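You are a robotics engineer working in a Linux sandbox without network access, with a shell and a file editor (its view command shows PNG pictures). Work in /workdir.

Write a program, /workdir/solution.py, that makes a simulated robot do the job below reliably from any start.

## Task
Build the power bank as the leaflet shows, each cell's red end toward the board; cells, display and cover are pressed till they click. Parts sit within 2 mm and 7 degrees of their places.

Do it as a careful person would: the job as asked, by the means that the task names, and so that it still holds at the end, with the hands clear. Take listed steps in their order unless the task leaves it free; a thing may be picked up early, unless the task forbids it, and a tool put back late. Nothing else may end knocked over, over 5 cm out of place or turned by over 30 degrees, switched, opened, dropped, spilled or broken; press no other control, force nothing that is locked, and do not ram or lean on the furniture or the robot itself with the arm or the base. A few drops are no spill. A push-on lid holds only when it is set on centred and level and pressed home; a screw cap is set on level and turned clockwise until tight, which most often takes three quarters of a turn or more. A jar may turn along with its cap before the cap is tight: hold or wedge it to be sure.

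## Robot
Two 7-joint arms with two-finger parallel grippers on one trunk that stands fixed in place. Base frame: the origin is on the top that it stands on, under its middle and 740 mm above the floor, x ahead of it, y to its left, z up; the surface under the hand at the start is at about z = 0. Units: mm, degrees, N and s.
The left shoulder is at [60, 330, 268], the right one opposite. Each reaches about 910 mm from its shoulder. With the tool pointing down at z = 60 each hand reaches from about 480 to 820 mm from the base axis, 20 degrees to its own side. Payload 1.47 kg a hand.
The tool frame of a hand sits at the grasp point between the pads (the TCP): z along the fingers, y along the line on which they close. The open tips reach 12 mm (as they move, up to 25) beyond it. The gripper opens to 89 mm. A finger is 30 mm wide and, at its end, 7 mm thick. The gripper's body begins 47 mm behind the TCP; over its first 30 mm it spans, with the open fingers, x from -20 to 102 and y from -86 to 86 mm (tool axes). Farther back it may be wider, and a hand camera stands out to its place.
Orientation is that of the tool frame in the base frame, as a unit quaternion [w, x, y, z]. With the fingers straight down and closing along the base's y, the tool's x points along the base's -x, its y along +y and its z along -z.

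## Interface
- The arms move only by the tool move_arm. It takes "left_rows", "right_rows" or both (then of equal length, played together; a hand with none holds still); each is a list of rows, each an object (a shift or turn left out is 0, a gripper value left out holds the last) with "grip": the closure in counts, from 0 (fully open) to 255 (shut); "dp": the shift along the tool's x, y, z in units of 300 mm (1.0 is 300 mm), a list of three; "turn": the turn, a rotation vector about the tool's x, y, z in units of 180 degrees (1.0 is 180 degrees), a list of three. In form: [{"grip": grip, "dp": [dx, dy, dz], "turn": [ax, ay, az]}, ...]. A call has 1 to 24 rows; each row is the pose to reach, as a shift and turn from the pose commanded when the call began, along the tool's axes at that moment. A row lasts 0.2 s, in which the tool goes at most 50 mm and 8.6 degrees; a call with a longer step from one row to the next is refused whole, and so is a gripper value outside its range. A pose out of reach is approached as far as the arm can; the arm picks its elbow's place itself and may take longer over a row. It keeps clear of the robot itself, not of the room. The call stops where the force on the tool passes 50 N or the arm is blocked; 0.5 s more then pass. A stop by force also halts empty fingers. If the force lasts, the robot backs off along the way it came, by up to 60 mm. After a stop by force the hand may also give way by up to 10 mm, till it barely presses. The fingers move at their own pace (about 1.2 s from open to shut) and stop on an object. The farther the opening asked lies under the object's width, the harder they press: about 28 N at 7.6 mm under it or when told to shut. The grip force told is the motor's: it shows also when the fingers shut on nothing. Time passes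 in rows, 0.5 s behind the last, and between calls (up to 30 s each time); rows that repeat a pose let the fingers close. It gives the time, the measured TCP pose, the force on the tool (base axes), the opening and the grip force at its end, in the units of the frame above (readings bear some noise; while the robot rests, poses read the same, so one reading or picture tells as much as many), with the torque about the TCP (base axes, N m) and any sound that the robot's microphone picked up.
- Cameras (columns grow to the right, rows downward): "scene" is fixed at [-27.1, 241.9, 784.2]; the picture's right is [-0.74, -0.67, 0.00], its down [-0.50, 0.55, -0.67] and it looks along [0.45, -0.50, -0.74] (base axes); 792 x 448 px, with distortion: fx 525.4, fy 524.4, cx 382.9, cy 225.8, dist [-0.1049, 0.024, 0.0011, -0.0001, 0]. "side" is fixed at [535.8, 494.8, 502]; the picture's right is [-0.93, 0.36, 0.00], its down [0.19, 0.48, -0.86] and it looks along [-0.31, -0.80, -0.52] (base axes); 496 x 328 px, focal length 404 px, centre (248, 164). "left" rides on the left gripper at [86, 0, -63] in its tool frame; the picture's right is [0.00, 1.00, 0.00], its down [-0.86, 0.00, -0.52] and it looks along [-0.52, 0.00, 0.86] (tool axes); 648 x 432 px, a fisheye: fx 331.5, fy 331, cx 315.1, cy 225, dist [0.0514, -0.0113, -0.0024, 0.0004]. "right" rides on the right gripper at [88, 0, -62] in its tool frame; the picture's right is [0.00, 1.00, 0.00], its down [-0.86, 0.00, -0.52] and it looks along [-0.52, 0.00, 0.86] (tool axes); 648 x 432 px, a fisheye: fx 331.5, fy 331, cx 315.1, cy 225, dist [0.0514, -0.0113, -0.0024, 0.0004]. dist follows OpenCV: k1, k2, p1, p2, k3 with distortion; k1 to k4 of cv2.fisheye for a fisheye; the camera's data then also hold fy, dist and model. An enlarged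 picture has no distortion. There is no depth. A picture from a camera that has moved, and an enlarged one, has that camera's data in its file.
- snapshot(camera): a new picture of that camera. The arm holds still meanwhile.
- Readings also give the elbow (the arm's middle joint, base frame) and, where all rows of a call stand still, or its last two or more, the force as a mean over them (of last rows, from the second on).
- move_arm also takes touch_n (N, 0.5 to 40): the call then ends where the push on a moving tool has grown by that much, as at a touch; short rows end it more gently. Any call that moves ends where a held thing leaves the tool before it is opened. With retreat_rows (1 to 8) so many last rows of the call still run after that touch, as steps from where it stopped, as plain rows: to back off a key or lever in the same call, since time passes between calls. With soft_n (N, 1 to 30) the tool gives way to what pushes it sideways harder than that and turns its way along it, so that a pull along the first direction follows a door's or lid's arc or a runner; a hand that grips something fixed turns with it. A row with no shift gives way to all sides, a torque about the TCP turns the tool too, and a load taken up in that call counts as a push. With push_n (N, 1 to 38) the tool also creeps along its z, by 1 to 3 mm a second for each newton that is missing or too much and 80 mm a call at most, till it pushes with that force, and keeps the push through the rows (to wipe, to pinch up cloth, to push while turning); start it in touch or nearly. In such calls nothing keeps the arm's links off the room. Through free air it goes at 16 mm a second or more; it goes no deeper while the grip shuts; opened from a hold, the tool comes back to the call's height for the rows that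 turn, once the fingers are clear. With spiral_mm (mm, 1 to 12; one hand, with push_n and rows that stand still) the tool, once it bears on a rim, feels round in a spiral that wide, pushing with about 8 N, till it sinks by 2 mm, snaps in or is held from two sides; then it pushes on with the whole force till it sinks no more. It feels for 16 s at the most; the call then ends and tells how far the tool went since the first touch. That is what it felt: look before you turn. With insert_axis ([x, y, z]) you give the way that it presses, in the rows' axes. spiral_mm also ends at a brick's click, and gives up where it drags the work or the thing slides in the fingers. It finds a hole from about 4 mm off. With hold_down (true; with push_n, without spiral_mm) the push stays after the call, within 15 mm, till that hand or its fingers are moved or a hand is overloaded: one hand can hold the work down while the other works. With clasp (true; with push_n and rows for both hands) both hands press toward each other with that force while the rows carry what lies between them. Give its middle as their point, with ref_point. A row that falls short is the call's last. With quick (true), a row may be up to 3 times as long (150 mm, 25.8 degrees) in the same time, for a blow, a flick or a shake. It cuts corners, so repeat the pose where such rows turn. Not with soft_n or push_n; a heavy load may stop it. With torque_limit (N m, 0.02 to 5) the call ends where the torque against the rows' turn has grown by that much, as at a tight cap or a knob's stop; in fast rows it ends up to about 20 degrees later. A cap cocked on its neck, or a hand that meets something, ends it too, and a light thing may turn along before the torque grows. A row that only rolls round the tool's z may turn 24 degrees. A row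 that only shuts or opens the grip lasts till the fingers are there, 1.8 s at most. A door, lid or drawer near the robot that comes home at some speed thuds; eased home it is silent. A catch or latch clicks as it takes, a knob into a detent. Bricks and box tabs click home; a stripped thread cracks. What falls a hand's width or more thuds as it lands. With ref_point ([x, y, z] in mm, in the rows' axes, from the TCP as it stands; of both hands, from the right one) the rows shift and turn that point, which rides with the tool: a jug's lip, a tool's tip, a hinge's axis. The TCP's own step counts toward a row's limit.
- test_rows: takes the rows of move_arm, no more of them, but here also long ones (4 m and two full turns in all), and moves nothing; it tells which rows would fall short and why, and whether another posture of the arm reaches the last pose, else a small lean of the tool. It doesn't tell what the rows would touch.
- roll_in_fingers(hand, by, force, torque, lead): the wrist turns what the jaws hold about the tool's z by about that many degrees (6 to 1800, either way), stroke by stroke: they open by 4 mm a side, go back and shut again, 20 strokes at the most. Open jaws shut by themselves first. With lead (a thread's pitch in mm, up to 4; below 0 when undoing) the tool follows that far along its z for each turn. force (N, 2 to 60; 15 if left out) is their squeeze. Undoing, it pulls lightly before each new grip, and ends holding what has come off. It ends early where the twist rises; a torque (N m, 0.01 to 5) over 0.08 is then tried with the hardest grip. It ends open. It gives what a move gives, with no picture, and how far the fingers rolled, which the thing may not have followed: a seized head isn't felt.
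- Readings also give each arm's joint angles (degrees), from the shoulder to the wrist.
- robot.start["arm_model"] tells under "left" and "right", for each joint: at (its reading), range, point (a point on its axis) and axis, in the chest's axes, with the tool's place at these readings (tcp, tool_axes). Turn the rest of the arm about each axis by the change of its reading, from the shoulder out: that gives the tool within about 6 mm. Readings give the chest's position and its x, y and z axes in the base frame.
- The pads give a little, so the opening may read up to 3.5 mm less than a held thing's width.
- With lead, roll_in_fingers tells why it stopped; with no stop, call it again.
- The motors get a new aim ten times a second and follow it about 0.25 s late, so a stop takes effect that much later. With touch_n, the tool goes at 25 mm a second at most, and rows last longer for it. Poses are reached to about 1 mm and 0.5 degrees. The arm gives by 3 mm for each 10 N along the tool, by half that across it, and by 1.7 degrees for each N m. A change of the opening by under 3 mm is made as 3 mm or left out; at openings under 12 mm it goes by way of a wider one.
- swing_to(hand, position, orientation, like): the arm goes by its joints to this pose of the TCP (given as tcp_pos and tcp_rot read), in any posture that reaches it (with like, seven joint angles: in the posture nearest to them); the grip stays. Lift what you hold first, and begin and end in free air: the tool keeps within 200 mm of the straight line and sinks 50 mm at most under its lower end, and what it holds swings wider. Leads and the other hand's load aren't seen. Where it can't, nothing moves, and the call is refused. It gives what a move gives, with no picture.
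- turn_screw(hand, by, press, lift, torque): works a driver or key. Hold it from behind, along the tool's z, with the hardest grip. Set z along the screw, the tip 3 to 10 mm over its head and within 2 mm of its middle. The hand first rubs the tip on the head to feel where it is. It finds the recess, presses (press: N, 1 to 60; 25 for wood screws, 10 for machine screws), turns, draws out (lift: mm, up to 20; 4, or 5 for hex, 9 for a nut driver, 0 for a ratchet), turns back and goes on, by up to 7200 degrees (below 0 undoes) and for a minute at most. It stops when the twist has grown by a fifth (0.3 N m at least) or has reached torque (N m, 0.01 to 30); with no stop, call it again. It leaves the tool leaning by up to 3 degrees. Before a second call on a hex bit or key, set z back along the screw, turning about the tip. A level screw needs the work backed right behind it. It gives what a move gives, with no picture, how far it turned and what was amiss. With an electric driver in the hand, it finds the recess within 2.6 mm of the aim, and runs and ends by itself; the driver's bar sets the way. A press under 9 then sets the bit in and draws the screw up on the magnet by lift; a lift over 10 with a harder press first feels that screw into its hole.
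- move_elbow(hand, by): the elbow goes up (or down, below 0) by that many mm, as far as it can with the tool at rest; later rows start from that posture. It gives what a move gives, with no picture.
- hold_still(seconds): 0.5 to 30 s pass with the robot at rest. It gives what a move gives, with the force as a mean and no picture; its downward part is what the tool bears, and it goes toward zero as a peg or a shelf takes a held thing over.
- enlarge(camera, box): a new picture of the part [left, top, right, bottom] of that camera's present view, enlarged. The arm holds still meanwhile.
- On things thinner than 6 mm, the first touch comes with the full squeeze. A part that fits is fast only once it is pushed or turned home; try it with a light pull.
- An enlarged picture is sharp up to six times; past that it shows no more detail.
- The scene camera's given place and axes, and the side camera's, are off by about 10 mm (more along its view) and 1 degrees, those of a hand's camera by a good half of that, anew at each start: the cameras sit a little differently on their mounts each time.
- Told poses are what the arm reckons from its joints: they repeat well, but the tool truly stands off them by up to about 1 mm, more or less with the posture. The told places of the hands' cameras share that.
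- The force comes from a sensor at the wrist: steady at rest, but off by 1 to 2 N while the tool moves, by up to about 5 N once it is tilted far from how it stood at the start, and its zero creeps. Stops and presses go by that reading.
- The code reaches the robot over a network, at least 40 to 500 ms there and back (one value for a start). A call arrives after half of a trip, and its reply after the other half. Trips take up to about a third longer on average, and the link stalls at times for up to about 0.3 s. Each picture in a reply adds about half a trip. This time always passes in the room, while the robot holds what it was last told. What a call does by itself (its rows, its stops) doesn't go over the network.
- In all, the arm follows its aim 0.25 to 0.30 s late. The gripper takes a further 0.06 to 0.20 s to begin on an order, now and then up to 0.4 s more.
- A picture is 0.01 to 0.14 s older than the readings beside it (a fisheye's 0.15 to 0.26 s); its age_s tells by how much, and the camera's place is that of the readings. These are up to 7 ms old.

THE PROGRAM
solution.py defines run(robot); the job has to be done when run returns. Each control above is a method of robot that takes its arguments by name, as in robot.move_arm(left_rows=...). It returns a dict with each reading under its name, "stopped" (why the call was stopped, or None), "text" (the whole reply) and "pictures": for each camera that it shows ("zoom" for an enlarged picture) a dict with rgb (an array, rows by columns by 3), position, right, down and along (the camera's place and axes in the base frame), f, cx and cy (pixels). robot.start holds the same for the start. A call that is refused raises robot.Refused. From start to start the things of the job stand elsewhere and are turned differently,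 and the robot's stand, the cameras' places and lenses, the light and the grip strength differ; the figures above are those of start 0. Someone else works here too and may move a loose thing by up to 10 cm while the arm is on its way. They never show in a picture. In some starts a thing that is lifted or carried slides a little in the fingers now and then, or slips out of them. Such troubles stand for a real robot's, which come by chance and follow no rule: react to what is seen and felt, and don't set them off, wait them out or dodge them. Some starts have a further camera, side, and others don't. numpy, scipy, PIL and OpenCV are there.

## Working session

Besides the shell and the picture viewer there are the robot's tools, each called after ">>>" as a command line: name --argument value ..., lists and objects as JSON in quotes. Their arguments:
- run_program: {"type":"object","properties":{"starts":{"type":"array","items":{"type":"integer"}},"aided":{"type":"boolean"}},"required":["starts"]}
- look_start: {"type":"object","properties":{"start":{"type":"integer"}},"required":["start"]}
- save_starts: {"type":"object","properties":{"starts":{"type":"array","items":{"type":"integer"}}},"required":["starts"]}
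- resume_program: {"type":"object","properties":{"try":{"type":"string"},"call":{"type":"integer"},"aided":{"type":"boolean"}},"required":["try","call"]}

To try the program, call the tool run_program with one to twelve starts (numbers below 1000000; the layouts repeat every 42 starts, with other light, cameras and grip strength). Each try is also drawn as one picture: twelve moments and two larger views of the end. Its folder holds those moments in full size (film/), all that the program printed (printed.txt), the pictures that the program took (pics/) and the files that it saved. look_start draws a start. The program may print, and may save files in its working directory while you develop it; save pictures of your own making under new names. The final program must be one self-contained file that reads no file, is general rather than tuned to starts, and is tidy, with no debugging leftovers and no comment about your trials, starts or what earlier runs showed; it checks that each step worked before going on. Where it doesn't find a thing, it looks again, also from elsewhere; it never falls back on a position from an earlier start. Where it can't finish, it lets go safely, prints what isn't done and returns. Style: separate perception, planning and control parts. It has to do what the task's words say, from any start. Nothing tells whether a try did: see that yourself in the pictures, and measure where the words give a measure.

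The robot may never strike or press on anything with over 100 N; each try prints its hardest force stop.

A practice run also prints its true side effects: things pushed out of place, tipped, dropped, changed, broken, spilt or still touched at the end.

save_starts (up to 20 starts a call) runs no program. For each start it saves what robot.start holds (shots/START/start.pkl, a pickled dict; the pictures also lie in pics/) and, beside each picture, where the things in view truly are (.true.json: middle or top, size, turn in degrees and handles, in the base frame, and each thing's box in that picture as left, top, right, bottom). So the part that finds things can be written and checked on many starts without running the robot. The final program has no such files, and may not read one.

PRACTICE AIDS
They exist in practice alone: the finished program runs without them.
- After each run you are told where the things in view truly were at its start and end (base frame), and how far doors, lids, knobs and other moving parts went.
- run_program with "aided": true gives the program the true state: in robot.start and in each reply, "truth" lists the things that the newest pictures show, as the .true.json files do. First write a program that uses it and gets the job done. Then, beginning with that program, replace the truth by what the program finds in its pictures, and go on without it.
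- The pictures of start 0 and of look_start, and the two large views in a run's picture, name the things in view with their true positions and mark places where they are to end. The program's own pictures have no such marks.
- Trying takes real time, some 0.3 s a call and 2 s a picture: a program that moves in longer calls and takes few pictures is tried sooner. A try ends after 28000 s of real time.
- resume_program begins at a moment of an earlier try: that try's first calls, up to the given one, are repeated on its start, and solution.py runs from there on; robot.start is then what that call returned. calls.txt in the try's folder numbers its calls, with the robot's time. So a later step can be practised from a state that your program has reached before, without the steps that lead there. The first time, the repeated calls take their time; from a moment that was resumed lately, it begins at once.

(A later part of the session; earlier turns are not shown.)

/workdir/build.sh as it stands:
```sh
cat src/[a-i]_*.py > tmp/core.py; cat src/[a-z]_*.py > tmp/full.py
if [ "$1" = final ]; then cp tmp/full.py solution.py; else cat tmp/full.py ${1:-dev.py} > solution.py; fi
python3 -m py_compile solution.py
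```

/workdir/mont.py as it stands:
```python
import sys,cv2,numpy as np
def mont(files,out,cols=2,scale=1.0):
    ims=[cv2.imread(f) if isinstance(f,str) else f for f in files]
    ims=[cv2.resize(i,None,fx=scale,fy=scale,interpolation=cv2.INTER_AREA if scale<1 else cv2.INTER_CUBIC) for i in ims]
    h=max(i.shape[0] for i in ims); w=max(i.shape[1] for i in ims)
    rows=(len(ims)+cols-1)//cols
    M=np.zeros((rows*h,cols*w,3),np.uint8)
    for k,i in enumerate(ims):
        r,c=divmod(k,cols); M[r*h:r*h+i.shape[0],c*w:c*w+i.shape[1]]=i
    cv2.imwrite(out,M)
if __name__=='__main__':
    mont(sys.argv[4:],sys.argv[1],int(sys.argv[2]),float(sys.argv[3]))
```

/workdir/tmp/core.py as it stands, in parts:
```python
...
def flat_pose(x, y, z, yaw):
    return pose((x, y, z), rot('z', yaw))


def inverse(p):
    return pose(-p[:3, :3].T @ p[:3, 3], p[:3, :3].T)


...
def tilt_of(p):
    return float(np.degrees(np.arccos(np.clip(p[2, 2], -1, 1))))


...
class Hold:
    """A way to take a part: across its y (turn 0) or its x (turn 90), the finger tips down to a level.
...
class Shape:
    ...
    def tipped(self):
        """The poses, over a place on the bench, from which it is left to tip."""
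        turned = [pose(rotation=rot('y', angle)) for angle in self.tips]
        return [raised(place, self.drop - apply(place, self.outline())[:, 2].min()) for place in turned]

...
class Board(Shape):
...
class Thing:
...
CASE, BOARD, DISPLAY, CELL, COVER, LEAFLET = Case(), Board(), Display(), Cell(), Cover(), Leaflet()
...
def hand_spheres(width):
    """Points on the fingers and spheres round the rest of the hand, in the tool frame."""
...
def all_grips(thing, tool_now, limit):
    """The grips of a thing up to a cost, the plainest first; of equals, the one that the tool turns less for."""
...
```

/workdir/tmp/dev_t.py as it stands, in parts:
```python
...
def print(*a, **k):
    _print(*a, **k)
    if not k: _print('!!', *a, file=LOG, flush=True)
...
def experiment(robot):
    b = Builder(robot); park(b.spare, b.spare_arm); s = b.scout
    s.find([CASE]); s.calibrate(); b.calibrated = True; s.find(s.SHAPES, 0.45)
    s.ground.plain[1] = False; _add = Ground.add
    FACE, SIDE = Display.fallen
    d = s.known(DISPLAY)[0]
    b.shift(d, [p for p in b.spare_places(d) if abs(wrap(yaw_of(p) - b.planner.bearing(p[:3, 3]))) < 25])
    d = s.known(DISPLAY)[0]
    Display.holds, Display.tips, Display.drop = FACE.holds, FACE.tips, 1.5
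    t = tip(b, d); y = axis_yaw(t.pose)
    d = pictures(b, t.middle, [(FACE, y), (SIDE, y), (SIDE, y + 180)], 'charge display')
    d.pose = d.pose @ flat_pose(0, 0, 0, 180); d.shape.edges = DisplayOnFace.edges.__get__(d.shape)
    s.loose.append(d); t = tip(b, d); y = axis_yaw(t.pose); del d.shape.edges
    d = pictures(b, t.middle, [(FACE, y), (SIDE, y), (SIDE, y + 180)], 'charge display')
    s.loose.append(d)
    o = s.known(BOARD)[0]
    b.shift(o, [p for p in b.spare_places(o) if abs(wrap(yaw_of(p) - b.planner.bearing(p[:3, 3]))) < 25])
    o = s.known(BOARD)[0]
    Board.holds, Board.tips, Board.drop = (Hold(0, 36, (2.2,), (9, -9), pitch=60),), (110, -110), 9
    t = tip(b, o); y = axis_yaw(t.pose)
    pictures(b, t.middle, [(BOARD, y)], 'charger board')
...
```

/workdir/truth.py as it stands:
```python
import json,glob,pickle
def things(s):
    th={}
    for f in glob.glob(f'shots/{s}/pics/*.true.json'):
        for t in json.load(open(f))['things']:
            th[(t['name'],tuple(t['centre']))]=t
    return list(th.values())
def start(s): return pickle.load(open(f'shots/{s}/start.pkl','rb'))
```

```bash
cd /workdir && cat > tmp/w7.py <<'EOF'
import sys; sys.path.insert(0,'tmp')
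from plantest import *
sp=hand_spheres(36); so=hand_spheres(47)
Board.holds=(Hold(0, 36, (2.2,), (9.5, -9.5), pitch=70),)
th=Thing(BOARD,flat_pose(0,0,0,0))
def low(t,s): return np.min(t[2,:3]@s[:,:3].T+t[2,3]-s[:,3])
for g in all_grips(th,np.eye(4),np.inf):
    if g.opening<45 or low(g.tool,so)<0 or g.tool[0,2]<0.3: continue
    o=[]
    for a in (90,100,105,110,115,120):
        Board.tips,Board.drop=(a,),0
        o.append('%d:%.1f'%(a,low(BOARD.tipped()[0]@inverse(g.place),sp)))
    print('pitch %.0f cam %s'%(180-tilt_of(g.tool),'up' if g.tool[2,0]>0 else 'down'),g.tool[:3,3],'low %.1f'%low(g.tool,so),o)
EOF
OMP_NUM_THREADS=1 timeout 500 python3 tmp/w7.py
```

```text
pitch 20 cam up [ 7.8  0.  30.1] low 3.3 ['90:-79.3', '100:-101.6', '105:-111.9', '110:-121.5', '115:-130.4', '120:-138.5']
pitch 20 cam down [ 7.8  0.  30.1] low 3.3 ['90:-26.8', '100:-48.5', '105:-59.1', '110:-69.5', '115:-81.1', '120:-92.4']
pitch 30 cam up [ 6.6  0.  30.7] low 3.2 ['90:-58.4', '100:-82.3', '105:-93.8', '110:-104.7', '115:-115.1', '120:-124.8']
pitch 20 cam up [-11.2   0.   30.1] low 3.3 ['90:-60.3', '100:-82.8', '105:-93.5', '110:-103.6', '115:-113.2', '120:-122.0']
pitch 30 cam down [ 6.6  0.  30.7] low 3.2 ['90:-19.2', '100:-29.8', '105:-40.8', '110:-51.7', '115:-62.3', '120:-72.8']
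pitch 20 cam down [-11.2   0.   30.1] low 3.3 ['90:-7.8', '100:-29.8', '105:-40.8', '110:-51.6', '115:-63.9', '120:-75.9']
pitch 40 cam up [ 5.4  0.  30.4] low 3.1 ['90:-38.3', '100:-61.4', '105:-73.3', '110:-85.3', '115:-96.8', '120:-107.7']
pitch 30 cam up [-12.4   0.   30.7] low 3.2 ['90:-39.4', '100:-63.6', '105:-75.4', '110:-86.9', '115:-97.9', '120:-108.3']
pitch 40 cam down [ 5.4  0.  30.4] low 3.1 ['90:-20.0', '100:-22.2', '105:-23.0', '110:-32.8', '115:-43.8', '120:-54.6']
pitch 30 cam down [-12.4   0.   30.7] low 3.2 ['90:-0.2', '100:-11.1', '105:-22.4', '110:-33.8', '115:-45.1', '120:-56.3']
pitch 50 cam up [ 0.6  0.  29.3] low 3.0 ['90:-16.3', '100:-37.5', '105:-49.2', '110:-60.7', '115:-72.7', '120:-84.8']
pitch 40 cam up [-13.6   0.   30.4] low 3.1 ['90:-19.3', '100:-42.7', '105:-55.0', '110:-67.4', '115:-79.6', '120:-91.3']
pitch 40 cam down [-13.6   0.   30.4] low 3.1 ['90:-1.0', '100:-3.5', '105:-4.7', '110:-14.9', '115:-26.6', '120:-38.2']
pitch 60 cam up [-4.   0.  27.3] low 2.8 ['90:-12.0', '100:-15.5', '105:-24.9', '110:-36.8', '115:-48.6', '120:-60.2']
pitch 50 cam up [-18.4   0.   29.3] low 3.0 ['90:2.7', '100:-18.8', '105:-30.9', '110:-42.8', '115:-55.5', '120:-68.3']
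pitch 60 cam up [-23.    0.   27.3] low 2.8 ['90:7.0', '100:3.2', '105:-6.5', '110:-19.0', '115:-31.4', '120:-43.7']
```

```bash
cd /workdir && sed -i 's/(Hold(0, 36, (2.2,), (9, -9), pitch=60),), (110, -110), 9/(Hold(0, 36, (2.2,), (9.5, -9.5), pitch=60),), (103, -103), 4/' tmp/dev_x.py && cat dev.py tmp/dev_x.py > tmp/dev_t.py && sh build.sh tmp/dev_t.py && grep -c "103, -103" solution.py
```

```text
1
```

>>> run_program --starts '[2]' --aided true

```text
start 2: the program ran to its end; ended at 390 s after 264 calls; force stops 0; side effects: none; picture: runs/032_start2/film.png
truly, at the start (base frame, mm): power bank case middle [321.0, -113.0, 9.0], turned 161.0 degrees; charger board middle [291.0, 56.0, 14.0], turned -107.0 degrees; purple cell middle [411.0, -276.0, 9.0], turned 163.0 degrees; purple cell middle [386.0, -414.0, 11.0], turned -98.0 degrees; purple cell middle [215.0, -235.0, 9.0], turned -117.0 degrees; purple cell middle [220.0, -339.0, 9.0], turned 163.0 degrees; charge display middle [361.0, 34.0, 14.0], turned -107.0 degrees; power bank cover middle [473.0, -152.0, 10.0], turned -88.0 degrees; cell mat middle [421.0, -345.0, 4.0], turned -87.0 degrees; power bank leaflet middle [653.0, -140.0, 133.0], turned -90.0 degrees; black work mat middle [423.0, -154.0, 2.0], turned -88.0 degrees; small parts mat middle [323.0, 46.0, 5.0], turned -107.0 degrees; scrap tray middle [399.0, 213.0, 11.0], turned -90.0 degrees
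truly, at the end (base frame, mm): power bank case middle [321.0, -113.0, 9.0], turned 161.0 degrees; charger board middle [246.0, 27.0, 6.0], turned -105.0 degrees; purple cell middle [411.0, -276.0, 9.0], turned 163.0 degrees; purple cell middle [386.0, -414.0, 11.0], turned -98.0 degrees; purple cell middle [215.0, -235.0, 9.0], turned -117.0 degrees; purple cell middle [220.0, -339.0, 9.0], turned 163.0 degrees; charge display middle [319.0, -18.0, 4.0], turned -106.0 degrees; power bank cover middle [473.0, -152.0, 10.0], turned -88.0 degrees; small parts mat middle [324.0, 46.0, 5.0], turned -107.0 degrees; black work mat middle [423.0, -154.0, 2.0], turned -88.0 degrees; scrap tray middle [399.0, 213.0, 11.0], turned -90.0 degrees; phone cover middle [369.0, 398.0, 29.0], turned -90.0 degrees; cell mat middle [421.0, -345.0, 4.0], turned -87.0 degrees; power bank leaflet middle [653.0, -140.0, 133.0], turned -90.0 degrees; blue battery middle [429.0, 590.0, 14.0], turned -90.0 degrees; green parts mat middle [389.0, 590.0, 5.0], turned -90.0 degrees
the display lay on a wrong face and was tipped over
the display lay on a wrong face and was tipped over
the board lay on a wrong face and was tipped over
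calls 264 pictures 95 cpu 36
```

```bash
cd /workdir && sed -n '/> shift display/,$p' runs/032_start2/log.txt | grep -v "fit p.* pictures\|hold_still" | grep -v "^  #.*move_arm [0-9]* {}  " | cut -c1-230 | head -120
```

```text
> shift display(361.6 34.4 8.9 | 0.0 -0.0 -106.6)
> plan display(361.6 34.4 8.9 | 0.0 -0.0 -106.6)
< plan 0.3s cost 0 open 35.0 swing False (361.6 34.4 36.7 | 180.0 0.0 73.4)
  #66 move_arm 1 {} grip 155 [ 368.2 -187.6  319.6] w 35.1 F [-0.1 -0.2 -0.3]    
  fit p31 refit display span 3 q 1.00 n 212 (361.1 35.9 9.3 | 0.0 -0.0 -106.6) d [-1.2 -0.9  0.5  0.  -0.   0. ]
> plan display(361.1 35.9 9.3 | 0.0 -0.0 -106.6)
< plan 0.2s cost 0 open 35.0 swing False (361.1 35.9 37.2 | 180.0 0.0 73.4)
  #72 move_arm 9 {'touch_n': 4.0}  [361.7  35.8  37.1] w 35.1 F [-0.3 -0.1  0.4]   [ 16  23  35 127 -22  36  -7] 
  #73 move_arm 1 {} grip 212 [361.6  35.9  37.2] w 23.9 F [-0.5 -0.1  0.6]    
> lay_down
  fit p32 refit_held display span 0 q 0.87 n 212 (361.9 36.2 31.8 | 3.3 0.1 -106.8) d [-0.5  0.   0.5  3.1  0.2 -0.2]
  fit p32 refit_held display span 2 q 0.87 n 212 (361.9 36.2 31.8 | 3.3 0.1 -106.8) d [-0.5  0.   0.5  3.1  0.2 -0.2]
  fit p32 refit_held display span 2 q 0.87 n 212 (361.9 36.2 31.8 | 3.3 0.1 -106.8) d [-0.5  0.   0.5  3.1  0.2 -0.2]
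  #80 move_arm 18 {'touch_n': 4.0}  [339.2  -9.   28.7] w 23.9 F [-0.3 -0.3  1.2]  stopped in row 17 (right hand): the force on the tool change [ 39  13  10 139 -11  27 165] 
  #81 move_arm 1 {} grip 173 [339.2  -9.1  28.8] w 28.0 F [ 0.  -0.1  0.6]    
  fit p33 refit display span 3 q 0.99 n 212 (340.5 -7.8 -0.6 | 0.1 0.1 73.6) d [ 1.8  0.5 -2.1 -0.  -0.   0.1]
< lay_down 0.9s 
< shift 1.6s 
> plan display(340.5 -7.8 -0.6 | 0.1 0.1 73.6)
< plan 1.2s cost 31 open 35.0 swing True (343.8 3.1 29.0 | 179.8 -50.1 -106.2)
  #88 swing_to 0 {}  [335.  -50.1  99.6] w 28.0 F [-0.2 -0.1  0.5]   [ 61  -2 -15 143  -1  40   1] [ 66.  -3. -20. 143.  -1.  39.   1.]
  #89 move_arm 1 {} grip 155 [335.  -50.   99.8] w 35.1 F [-0.1  0.   0.4]    
  fit p34 refit display span 3 q 1.00 n 212 (340.5 -8.4 -0.7 | 0.1 0.1 73.4) d [-0.5 -0.2 -0.1 -0.  -0.  -0.2]
> plan display(340.5 -8.4 -0.7 | 0.1 0.1 73.4)
< plan 0.2s cost 31 open 35.0 swing False (343.8 2.6 28.9 | 179.8 -50.1 -106.4)
  #96 move_arm 10 {'touch_n': 4.0}  [342.7   1.8  28.6] w 35.1 F [-0.3  0.1  0.3]   [ 78  55 -30  82   6  96 154] 
  #97 move_arm 1 {} grip 212 [343.2   2.6  28.8] w 23.9 F [-0.3  0.1  0.4]    
  fit p35 refit_held display span 0 q 0.57 n 212 (340.5 -6.6 22.1 | 0.2 -11.3 73.5) d [  1.2   0.3   0.5  -0.1 -11.5   0.3]
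  fit p35 refit_held display span 2 q 0.83 n 212 (339.9 -9.2 21.9 | -0.9 0.4 73.7) d [-1.5  0.1  0.2 -1.3  0.1  0.5]
  fit p35 refit_held display span 2 q 0.83 n 212 (339.9 -9.3 21.9 | -1.0 0.5 73.7) d [-1.5  0.1  0.2 -1.4  0.2  0.5]
  #103 move_arm 18 {'touch_n': 4.0}  [326.7 -33.9  29.2] w 23.9 F [0.  0.  0.7]  stopped in row 17 (right hand): the force on the tool change [ 68  10 -24 146  65  28  60] 
  #104 move_arm 1 {} grip 173 [326.7 -34.   29.2] w 28.8 F [0.3 0.  0.3]    
!! the display lay on a wrong face and was tipped over
  #106 move_arm 1 {} grip 0 [331.9 -52.   70.2] w 88.8 F [0.  0.  0.4]    
  #109 swing_to 0 {}  [334.6 -49.9  99.9] w 88.8 F [0.  0.1 0.4]   [ 32  -2  14 143   0  39   0] [ 31.  -3.  15. 143.   1.  39.  -1.]
  snapshot p36 (308.2 4.9 105.9 | -179.8 -19.7 -54.5)
TRUTH {'name': 'charge display', 'centre': [322.0, -15.0, 6.0], 'size': [12.0, 24.0, 8.0], 'yaw': 104.0, 'tilt': 90, 'foot_top_z': [0.0, 12.0]}
   => DisplayOnFace q 0.56 n 86 sc 10 (322.3 -16.0 2.6 | 0.0 -0.0 103.8)
   => DisplayOnSide q 0.83 n 76 sc 50 (321.8 -13.8 0.3 | 0.6 -2.3 103.9)
   => DisplayOnSide q 0.76 n 76 sc 40 (321.8 -13.9 0.2 | -0.3 2.1 -76.1)
  snapshot p41 (328.2 -4.6 108.3 | 179.8 0.1 50.4)
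TRUTH {'name': 'charge display', 'centre': [322.0, -15.0, 6.0], 'size': [12.0, 24.0, 8.0], 'yaw': 104.0, 'tilt': 90, 'foot_top_z': [0.0, 12.0]}
   => DisplayOnFace q 0.58 n 127 sc 21 (322.8 -14.3 4.8 | -0.2 -6.5 103.9)
   => DisplayOnSide q 0.87 n 112 sc 82 (322.4 -13.7 0.0 | -0.0 0.0 103.7)
   => DisplayOnSide q 0.66 n 216 sc 70 (321.6 -13.2 0.8 | -3.3 1.9 -77.4)
  snapshot p46 (332.0 -33.3 105.8 | 180.0 -19.9 120.5)
TRUTH {'name': 'charge display', 'centre': [322.0, -15.0, 6.0], 'size': [12.0, 24.0, 8.0], 'yaw': 104.0, 'tilt': 90, 'foot_top_z': [0.0, 12.0]}
   => DisplayOnFace q 0.52 n 86 sc 4 (322.8 -17.8 2.3 | -0.0 -0.0 103.8)
   => DisplayOnSide q 1.00 n 76 sc 76 (322.0 -14.5 0.2 | 0.0 2.2 103.8)
   => DisplayOnSide q 1.00 n 76 sc 76 (322.0 -14.5 0.2 | -0.0 -2.2 -76.2)
  snapshot p51 (343.5 -10.6 105.7 | 180.0 -19.7 -169.7)
TRUTH {'name': 'charge display', 'centre': [322.0, -15.0, 6.0], 'size': [12.0, 24.0, 8.0], 'yaw': 104.0, 'tilt': 90, 'foot_top_z': [0.0, 12.0]}
   => DisplayOnFace q 0.57 n 86 sc 12 (324.0 -15.9 -3.1 | -0.0 0.0 103.8)
   => DisplayOnSide q 0.99 n 76 sc 74 (321.5 -14.1 0.7 | 3.3 0.1 103.7)
   => DisplayOnSide q 0.99 n 76 sc 74 (321.4 -14.1 0.7 | -3.4 -0.1 -76.3)
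> plan display(322.4 -13.7 0.0 | 0.0 -0.0 -76.3)
< plan 0.3s cost 25 open 35.0 swing False (321.0 -7.9 32.7 | -180.0 -40.0 -76.3)
  #142 move_arm 1 {} grip 155 [343.5 -10.6 105.6] w 34.9 F [ 0.  -0.2  0.2]    
  fit p56 refit display span 3 q 0.63 n 76 (322.0 -14.2 -1.6 | 0.0 -0.0 -76.0) d [ 0.3 -0.5 -1.6  0.  -0.   0.2]
  fit p56 refit display span 3 q 1.00 n 76 (322.1 -14.5 -1.2 | 0.1 -1.9 -76.1) d [ 0.6 -0.5 -1.2  0.1 -1.9  0.2]
> plan display(322.0 -14.3 0.1 | 0.1 -1.9 -76.1)
< plan 0.2s cost 25 open 35.0 swing False (320.2 -7.4 32.6 | -179.9 -41.9 -76.2)
  #150 move_arm 9 {'touch_n': 4.0}  [320.   -7.5  32.4] w 34.9 F [-0.2  0.2  0.3]   [ 79  34 -16 110 -18  71 150] 
  #151 move_arm 1 {} grip 212 [320.   -7.5  32.3] w 23.9 F [-0.2  0.2  0.5]    
  fit p57 refit_held display span 0 q 0.84 n 76 (320.8 -14.5 21.7 | 0.6 2.1 -76.3) d [-0.3 -0.7 -0.7  0.5  4.3  0.1]
  fit p57 refit_held display span 2 q 0.86 n 76 (321.1 -14.4 19.9 | 0.5 1.4 -76.3) d [-0.5 -0.5 -2.4  0.4  3.6  0.1]
  fit p57 refit_held display span 2 q 0.47 n 76 (320.8 -15.4 22.6 | -0.1 -2.1 -76.2) d [ 0.6 -1.   0.2 -0.2  0.1  0.2]
  #157 move_arm 18 {'touch_n': 4.0}  [314.8 -31.9  28. ] w 23.9 F [ 0.  -0.1  0.9]  stopped in row 18 (right hand): the force on the tool change [ 77   8 -24 152  37  13 124] 
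  #158 move_arm 1 {} grip 173 [314.8 -31.9  28. ] w 29.3 F [0.  0.  0.4]    
!! the display lay on a wrong face and was tipped over
  #160 move_arm 1 {} grip 0 [312.5 -41.1  72.1] w 88.8 F [ 0.2 -0.1  0.3]    
  snapshot p58 (305.6 4.6 105.7 | -179.9 -19.9 -54.6)
TRUTH {'name': 'charge display', 'centre': [319.0, -18.0, 4.0], 'size': [12.0, 24.0, 8.0], 'yaw': -106.0, 'tilt': 180, 'foot_top_z': [0.0, 8.0]}
   => DisplayOnFace q 1.00 n 86 sc 86 (319.2 -16.3 0.6 | 0.9 4.2 -105.5)
   => DisplayOnSide q 0.62 n 76 sc 18 (318.8 -18.4 0.0 | -0.0 0.0 -105.4)
   => DisplayOnSide q 0.62 n 76 sc 18 (318.8 -18.4 0.0 | 0.0 -0.0 74.6)
  snapshot p63 (325.7 -5.2 107.4 | 179.9 0.0 50.6)
TRUTH {'name': 'charge display', 'centre': [319.0, -18.0, 4.0], 'size': [12.0, 24.0, 8.0], 'yaw': -106.0, 'tilt': 180, 'foot_top_z': [0.0, 8.0]}
   => DisplayOnFace q 1.00 n 114 sc 114 (319.4 -16.5 -0.2 | -0.0 -0.0 -105.5)
   => DisplayOnSide q 0.48 n 208 sc -8 (317.4 -17.9 -9.2 | -0.2 -4.6 -105.5)
   => DisplayOnSide q 0.56 n 104 sc 12 (329.7 -8.1 19.4 | -0.0 -0.0 74.4)
  snapshot p68 (329.7 -34.1 105.7 | 180.0 -19.9 120.5)
TRUTH {'name': 'charge display', 'centre': [319.0, -18.0, 4.0], 'size': [12.0, 24.0, 8.0], 'yaw': -106.0, 'tilt': 180, 'foot_top_z': [0.0, 8.0]}
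   => DisplayOnFace q 0.99 n 86 sc 84 (318.9 -16.9 0.1 | 0.2 -0.6 -105.5)
   => DisplayOnSide q 0.62 n 76 sc 18 (318.9 -15.7 0.0 | 0.0 -0.0 -105.6)
   => DisplayOnSide q 0.62 n 76 sc 18 (318.9 -15.7 0.0 | -0.0 0.0 74.4)
  snapshot p73 (341.2 -11.1 105.8 | -179.9 -19.7 -169.6)
TRUTH {'name': 'charge display', 'centre': [319.0, -18.0, 4.0], 'size': [12.0, 24.0, 8.0], 'yaw': -106.0, 'tilt': 180, 'foot_top_z': [0.0, 8.0]}
   => DisplayOnFace q 1.00 n 86 sc 86 (319.1 -17.2 0.0 | 0.0 0.0 -105.5)
   => DisplayOnSide q 0.47 n 76 sc -4 (318.9 -19.1 1.5 | -0.0 0.0 -105.5)
   => DisplayOnSide q 0.47 n 76 sc -4 (318.9 -19.1 1.5 | 0.0 -0.0 74.5)
> shift board(290.8 55.3 9.2 | -0.0 0.0 -106.6)
> plan board(290.8 55.3 9.2 | -0.0 0.0 -106.6)
< plan 0.2s cost 0 open 47.0 swing False (291.9 59.1 36.0 | 180.0 0.0 -106.6)
  #192 move_arm 1 {} grip 120 [341.2 -11.1 105.7] w 46.8 F [0.  0.  0.2]    
  fit p78 refit board span 3 q 1.00 n 236 (289.8 56.5 9.8 | -0.0 0.0 -106.6) d [-0.9 -1.3  0.7 -0.   0.  -0.1]
> plan board(289.8 56.5 9.8 | -0.0 0.0 -106.6)
< plan 0.2s cost 0 open 47.0 swing False (290.9 60.3 36.7 | 180.0 0.0 -106.6)
  #201 move_arm 9 {'touch_n': 4.0}  [291.1  60.6  37.2] w 46.8 F [-0.1 -0.1  0.3]   [ 98  21 -38 131  23  34 150] 
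  #202 move_arm 1 {} grip 178 [291.   60.5  37.2] w 35.6 F [-0.1 -0.1  0.4]    
> lay_down
  fit p79 refit_held board span 0 q 0.76 n 236 (290.2 56.2 30.6 | -0.0 -2.7 -107.0) d [-0.4 -0.  -1.2  0.1 -2.7 -0.4]
  fit p79 refit_held board span 2 q 0.76 n 236 (290.2 56.2 30.6 | -0.0 -2.8 -107.0) d [-0.4 -0.  -1.2  0.1 -2.7 -0.4]
  fit p79 refit_held board span 2 q 0.76 n 236 (290.2 56.2 30.6 | -0.0 -2.7 -107.0) d [-0.4 -0.  -1.2  0.1 -2.7 -0.4]
  #209 move_arm 18 {'touch_n': 4.0}  [239.3   7.6  27.8] w 35.6 F [-0.1 -0.4  0.8]  stopped in row 18 (right hand): the force on the tool change [ 87   9 -24 145   7  29 -16] 
  #210 move_arm 1 {} grip 139 [240.4   7.1  27.6] w 40.0 F [-0.1 -0.2  0.3]    
  fit p80 refit board span 3 q 0.84 n 236 (241.4 11.0 -0.7 | 0.2 -0.1 73.6) d [ 1.3 -1.1  0.2 -0.   0.   0.1]
  fit p80 refit board span 3 q 0.88 n 236 (241.5 11.0 -0.6 | -0.8 0.9 74.2) d [ 1.2 -1.2  0.3 -1.1  1.   0.7]
< lay_down 1.0s 
< shift 1.6s 
> plan board(241.4 11.0 -0.7 | 0.2 -0.1 73.6)
< plan 3.3s cost 32 open 47.0 swing True (237.7 -2.1 29.7 | 179.7 40.1 -106.5)
  #215 swing_to 0 {}  [334.6 -49.9 100.4] w 40.0 F [0.1 0.1 0.3]   [ 33  -3  12 143   1  39  -1] [ 31.  -3.  15. 143.   1.  39.  -1.]
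  #216 move_arm 1 {} grip 120 [334.4 -50.  100.1] w 47.2 F [ 0.  -0.1  0.3]    
  fit p81 refit board span 3 q 0.94 n 290 (241.0 11.0 -0.3 | 0.2 -0.1 73.9) d [-0.1  0.4  0.4 -0.   0.   0.3]
  fit p81 refit board span 3 q 0.97 n 290 (241.0 10.8 -0.2 | 0.1 0.4 73.8) d [-0.3  0.4  0.5 -0.2  0.5  0.2]
> plan board(241.0 11.0 -0.3 | 0.2 -0.1 73.9)
< plan 0.2s cost 32 open 47.0 swing False (237.4 -2.1 30.1 | 179.7 40.1 -106.3)
  #223 move_arm 9 {'touch_n': 4.0}  [237.3  -2.5  30.3] w 47.2 F [ 0.2 -0.4  0.4]   [ 44   4  16 155 154  20  13] 
  #224 move_arm 1 {} grip 178 [237.3  -2.5  30.4] w 35.6 F [ 0.1 -0.3  0.5]    
```

```bash
cd /workdir && sed -n '/#224 move_arm/,$p' runs/032_start2/log.txt | grep -v "fit p.* pictures\|hold_still" | grep -v "^  #.*move_arm [0-9]* {}  " | cut -c1-200 | head -20; python3 tmp/fits.py 032_start2 38 43 44 45 60 65 85 88 91 
```

```text
  #224 move_arm 1 {} grip 178 [237.3  -2.5  30.4] w 35.6 F [ 0.1 -0.3  0.5]    
  fit p82 refit_held board span 0 q 0.74 n 290 (241.1 11.4 20.8 | 0.2 0.1 73.9) d [ 0.4 -0.3 -0.5 -0.   0.4 -0.4]
  fit p82 refit_held board span 2 q 0.74 n 290 (241.1 11.4 20.8 | 0.2 0.1 73.9) d [ 0.4 -0.3 -0.5 -0.   0.4 -0.4]
  fit p82 refit_held board span 2 q 0.74 n 290 (241.1 11.4 20.8 | 0.2 0.1 73.9) d [ 0.4 -0.3 -0.5 -0.   0.4 -0.4]
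  fit p82 refit_held board span 5 q 0.74 n 290 (241.1 11.4 20.8 | 0.2 0.1 73.9) d [ 0.4 -0.3 -0.5 -0.   0.4 -0.4]
  fit p82 refit_held board span 5 q 0.58 n 290 (240.6 10.8 20.2 | 0.5 3.4 75.8) d [ 0.6  0.  -1.   0.1 -8.3  1.5]
  fit p82 refit_held board span 5 q 0.74 n 290 (241.2 11.4 20.8 | 0.2 0.1 73.9) d [-0.5 -0.3 -0.5 -0.  12.4 -0.4]
  fit p82 refit_held board span 5 q 0.55 n 290 (238.3 1.7 18.8 | 0.5 28.1 75.7) d [-6.3 -0.2 -6.  -0.3  3.5  1.2]
  fit p82 refit_held board span 5 q 0.39 n 290 (241.5 12.6 25.1 | -0.0 -23.6 73.7) d [ 1.6 -0.3  3.1 -0.4  1.7 -0.4]
  fit p82 refit_held board span 10 q 0.75 n 290 (241.1 11.4 20.8 | 0.2 0.1 73.9) d [ 0.4 -0.3 -0.5 -0.   0.4 -0.4]
  #234 move_arm 18 {'touch_n': 4.0}  [249.9  42.   27.1] w 35.6 F [-0.3 -0.3  1.4]  stopped in row 17 (right hand): the force on the tool change [  42   72   44   64  -33  122 -166] 
  #235 move_arm 1 {} grip 139 [249.9  42.1  27.1] w 40.7 F [-0.3  0.1  0.4]    
!! the board lay on a wrong face and was tipped over
  #237 move_arm 1 {} grip 0 [259.1  74.4  44.4] w 88.3 F [-0.2  0.2  0.1]    
  snapshot p83 (236.7 36.0 105.8 | -179.9 -19.7 -77.8)
TRUTH {'name': 'charger board', 'centre': [246.0, 27.0, 6.0], 'size': [25.0, 36.0, 7.0], 'yaw': -105.0, 'tilt': 169, 'foot_top_z': [0.0, 12.0]}
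   => Board q 0.62 n 244 sc 58 (246.0 28.1 4.8 | -0.2 -4.3 74.8)
  snapshot p86 (218.9 16.5 105.1 | 179.8 -20.1 -7.5)
TRUTH {'name': 'charger board', 'centre': [246.0, 27.0, 6.0], 'size': [25.0, 36.0, 7.0], 'yaw': -105.0, 'tilt': 169, 'foot_top_z': [0.0, 12.0]}
   => Board q 0.58 n 211 sc 35 (246.1 27.5 7.3 | -0.0 -0.0 74.7)
```

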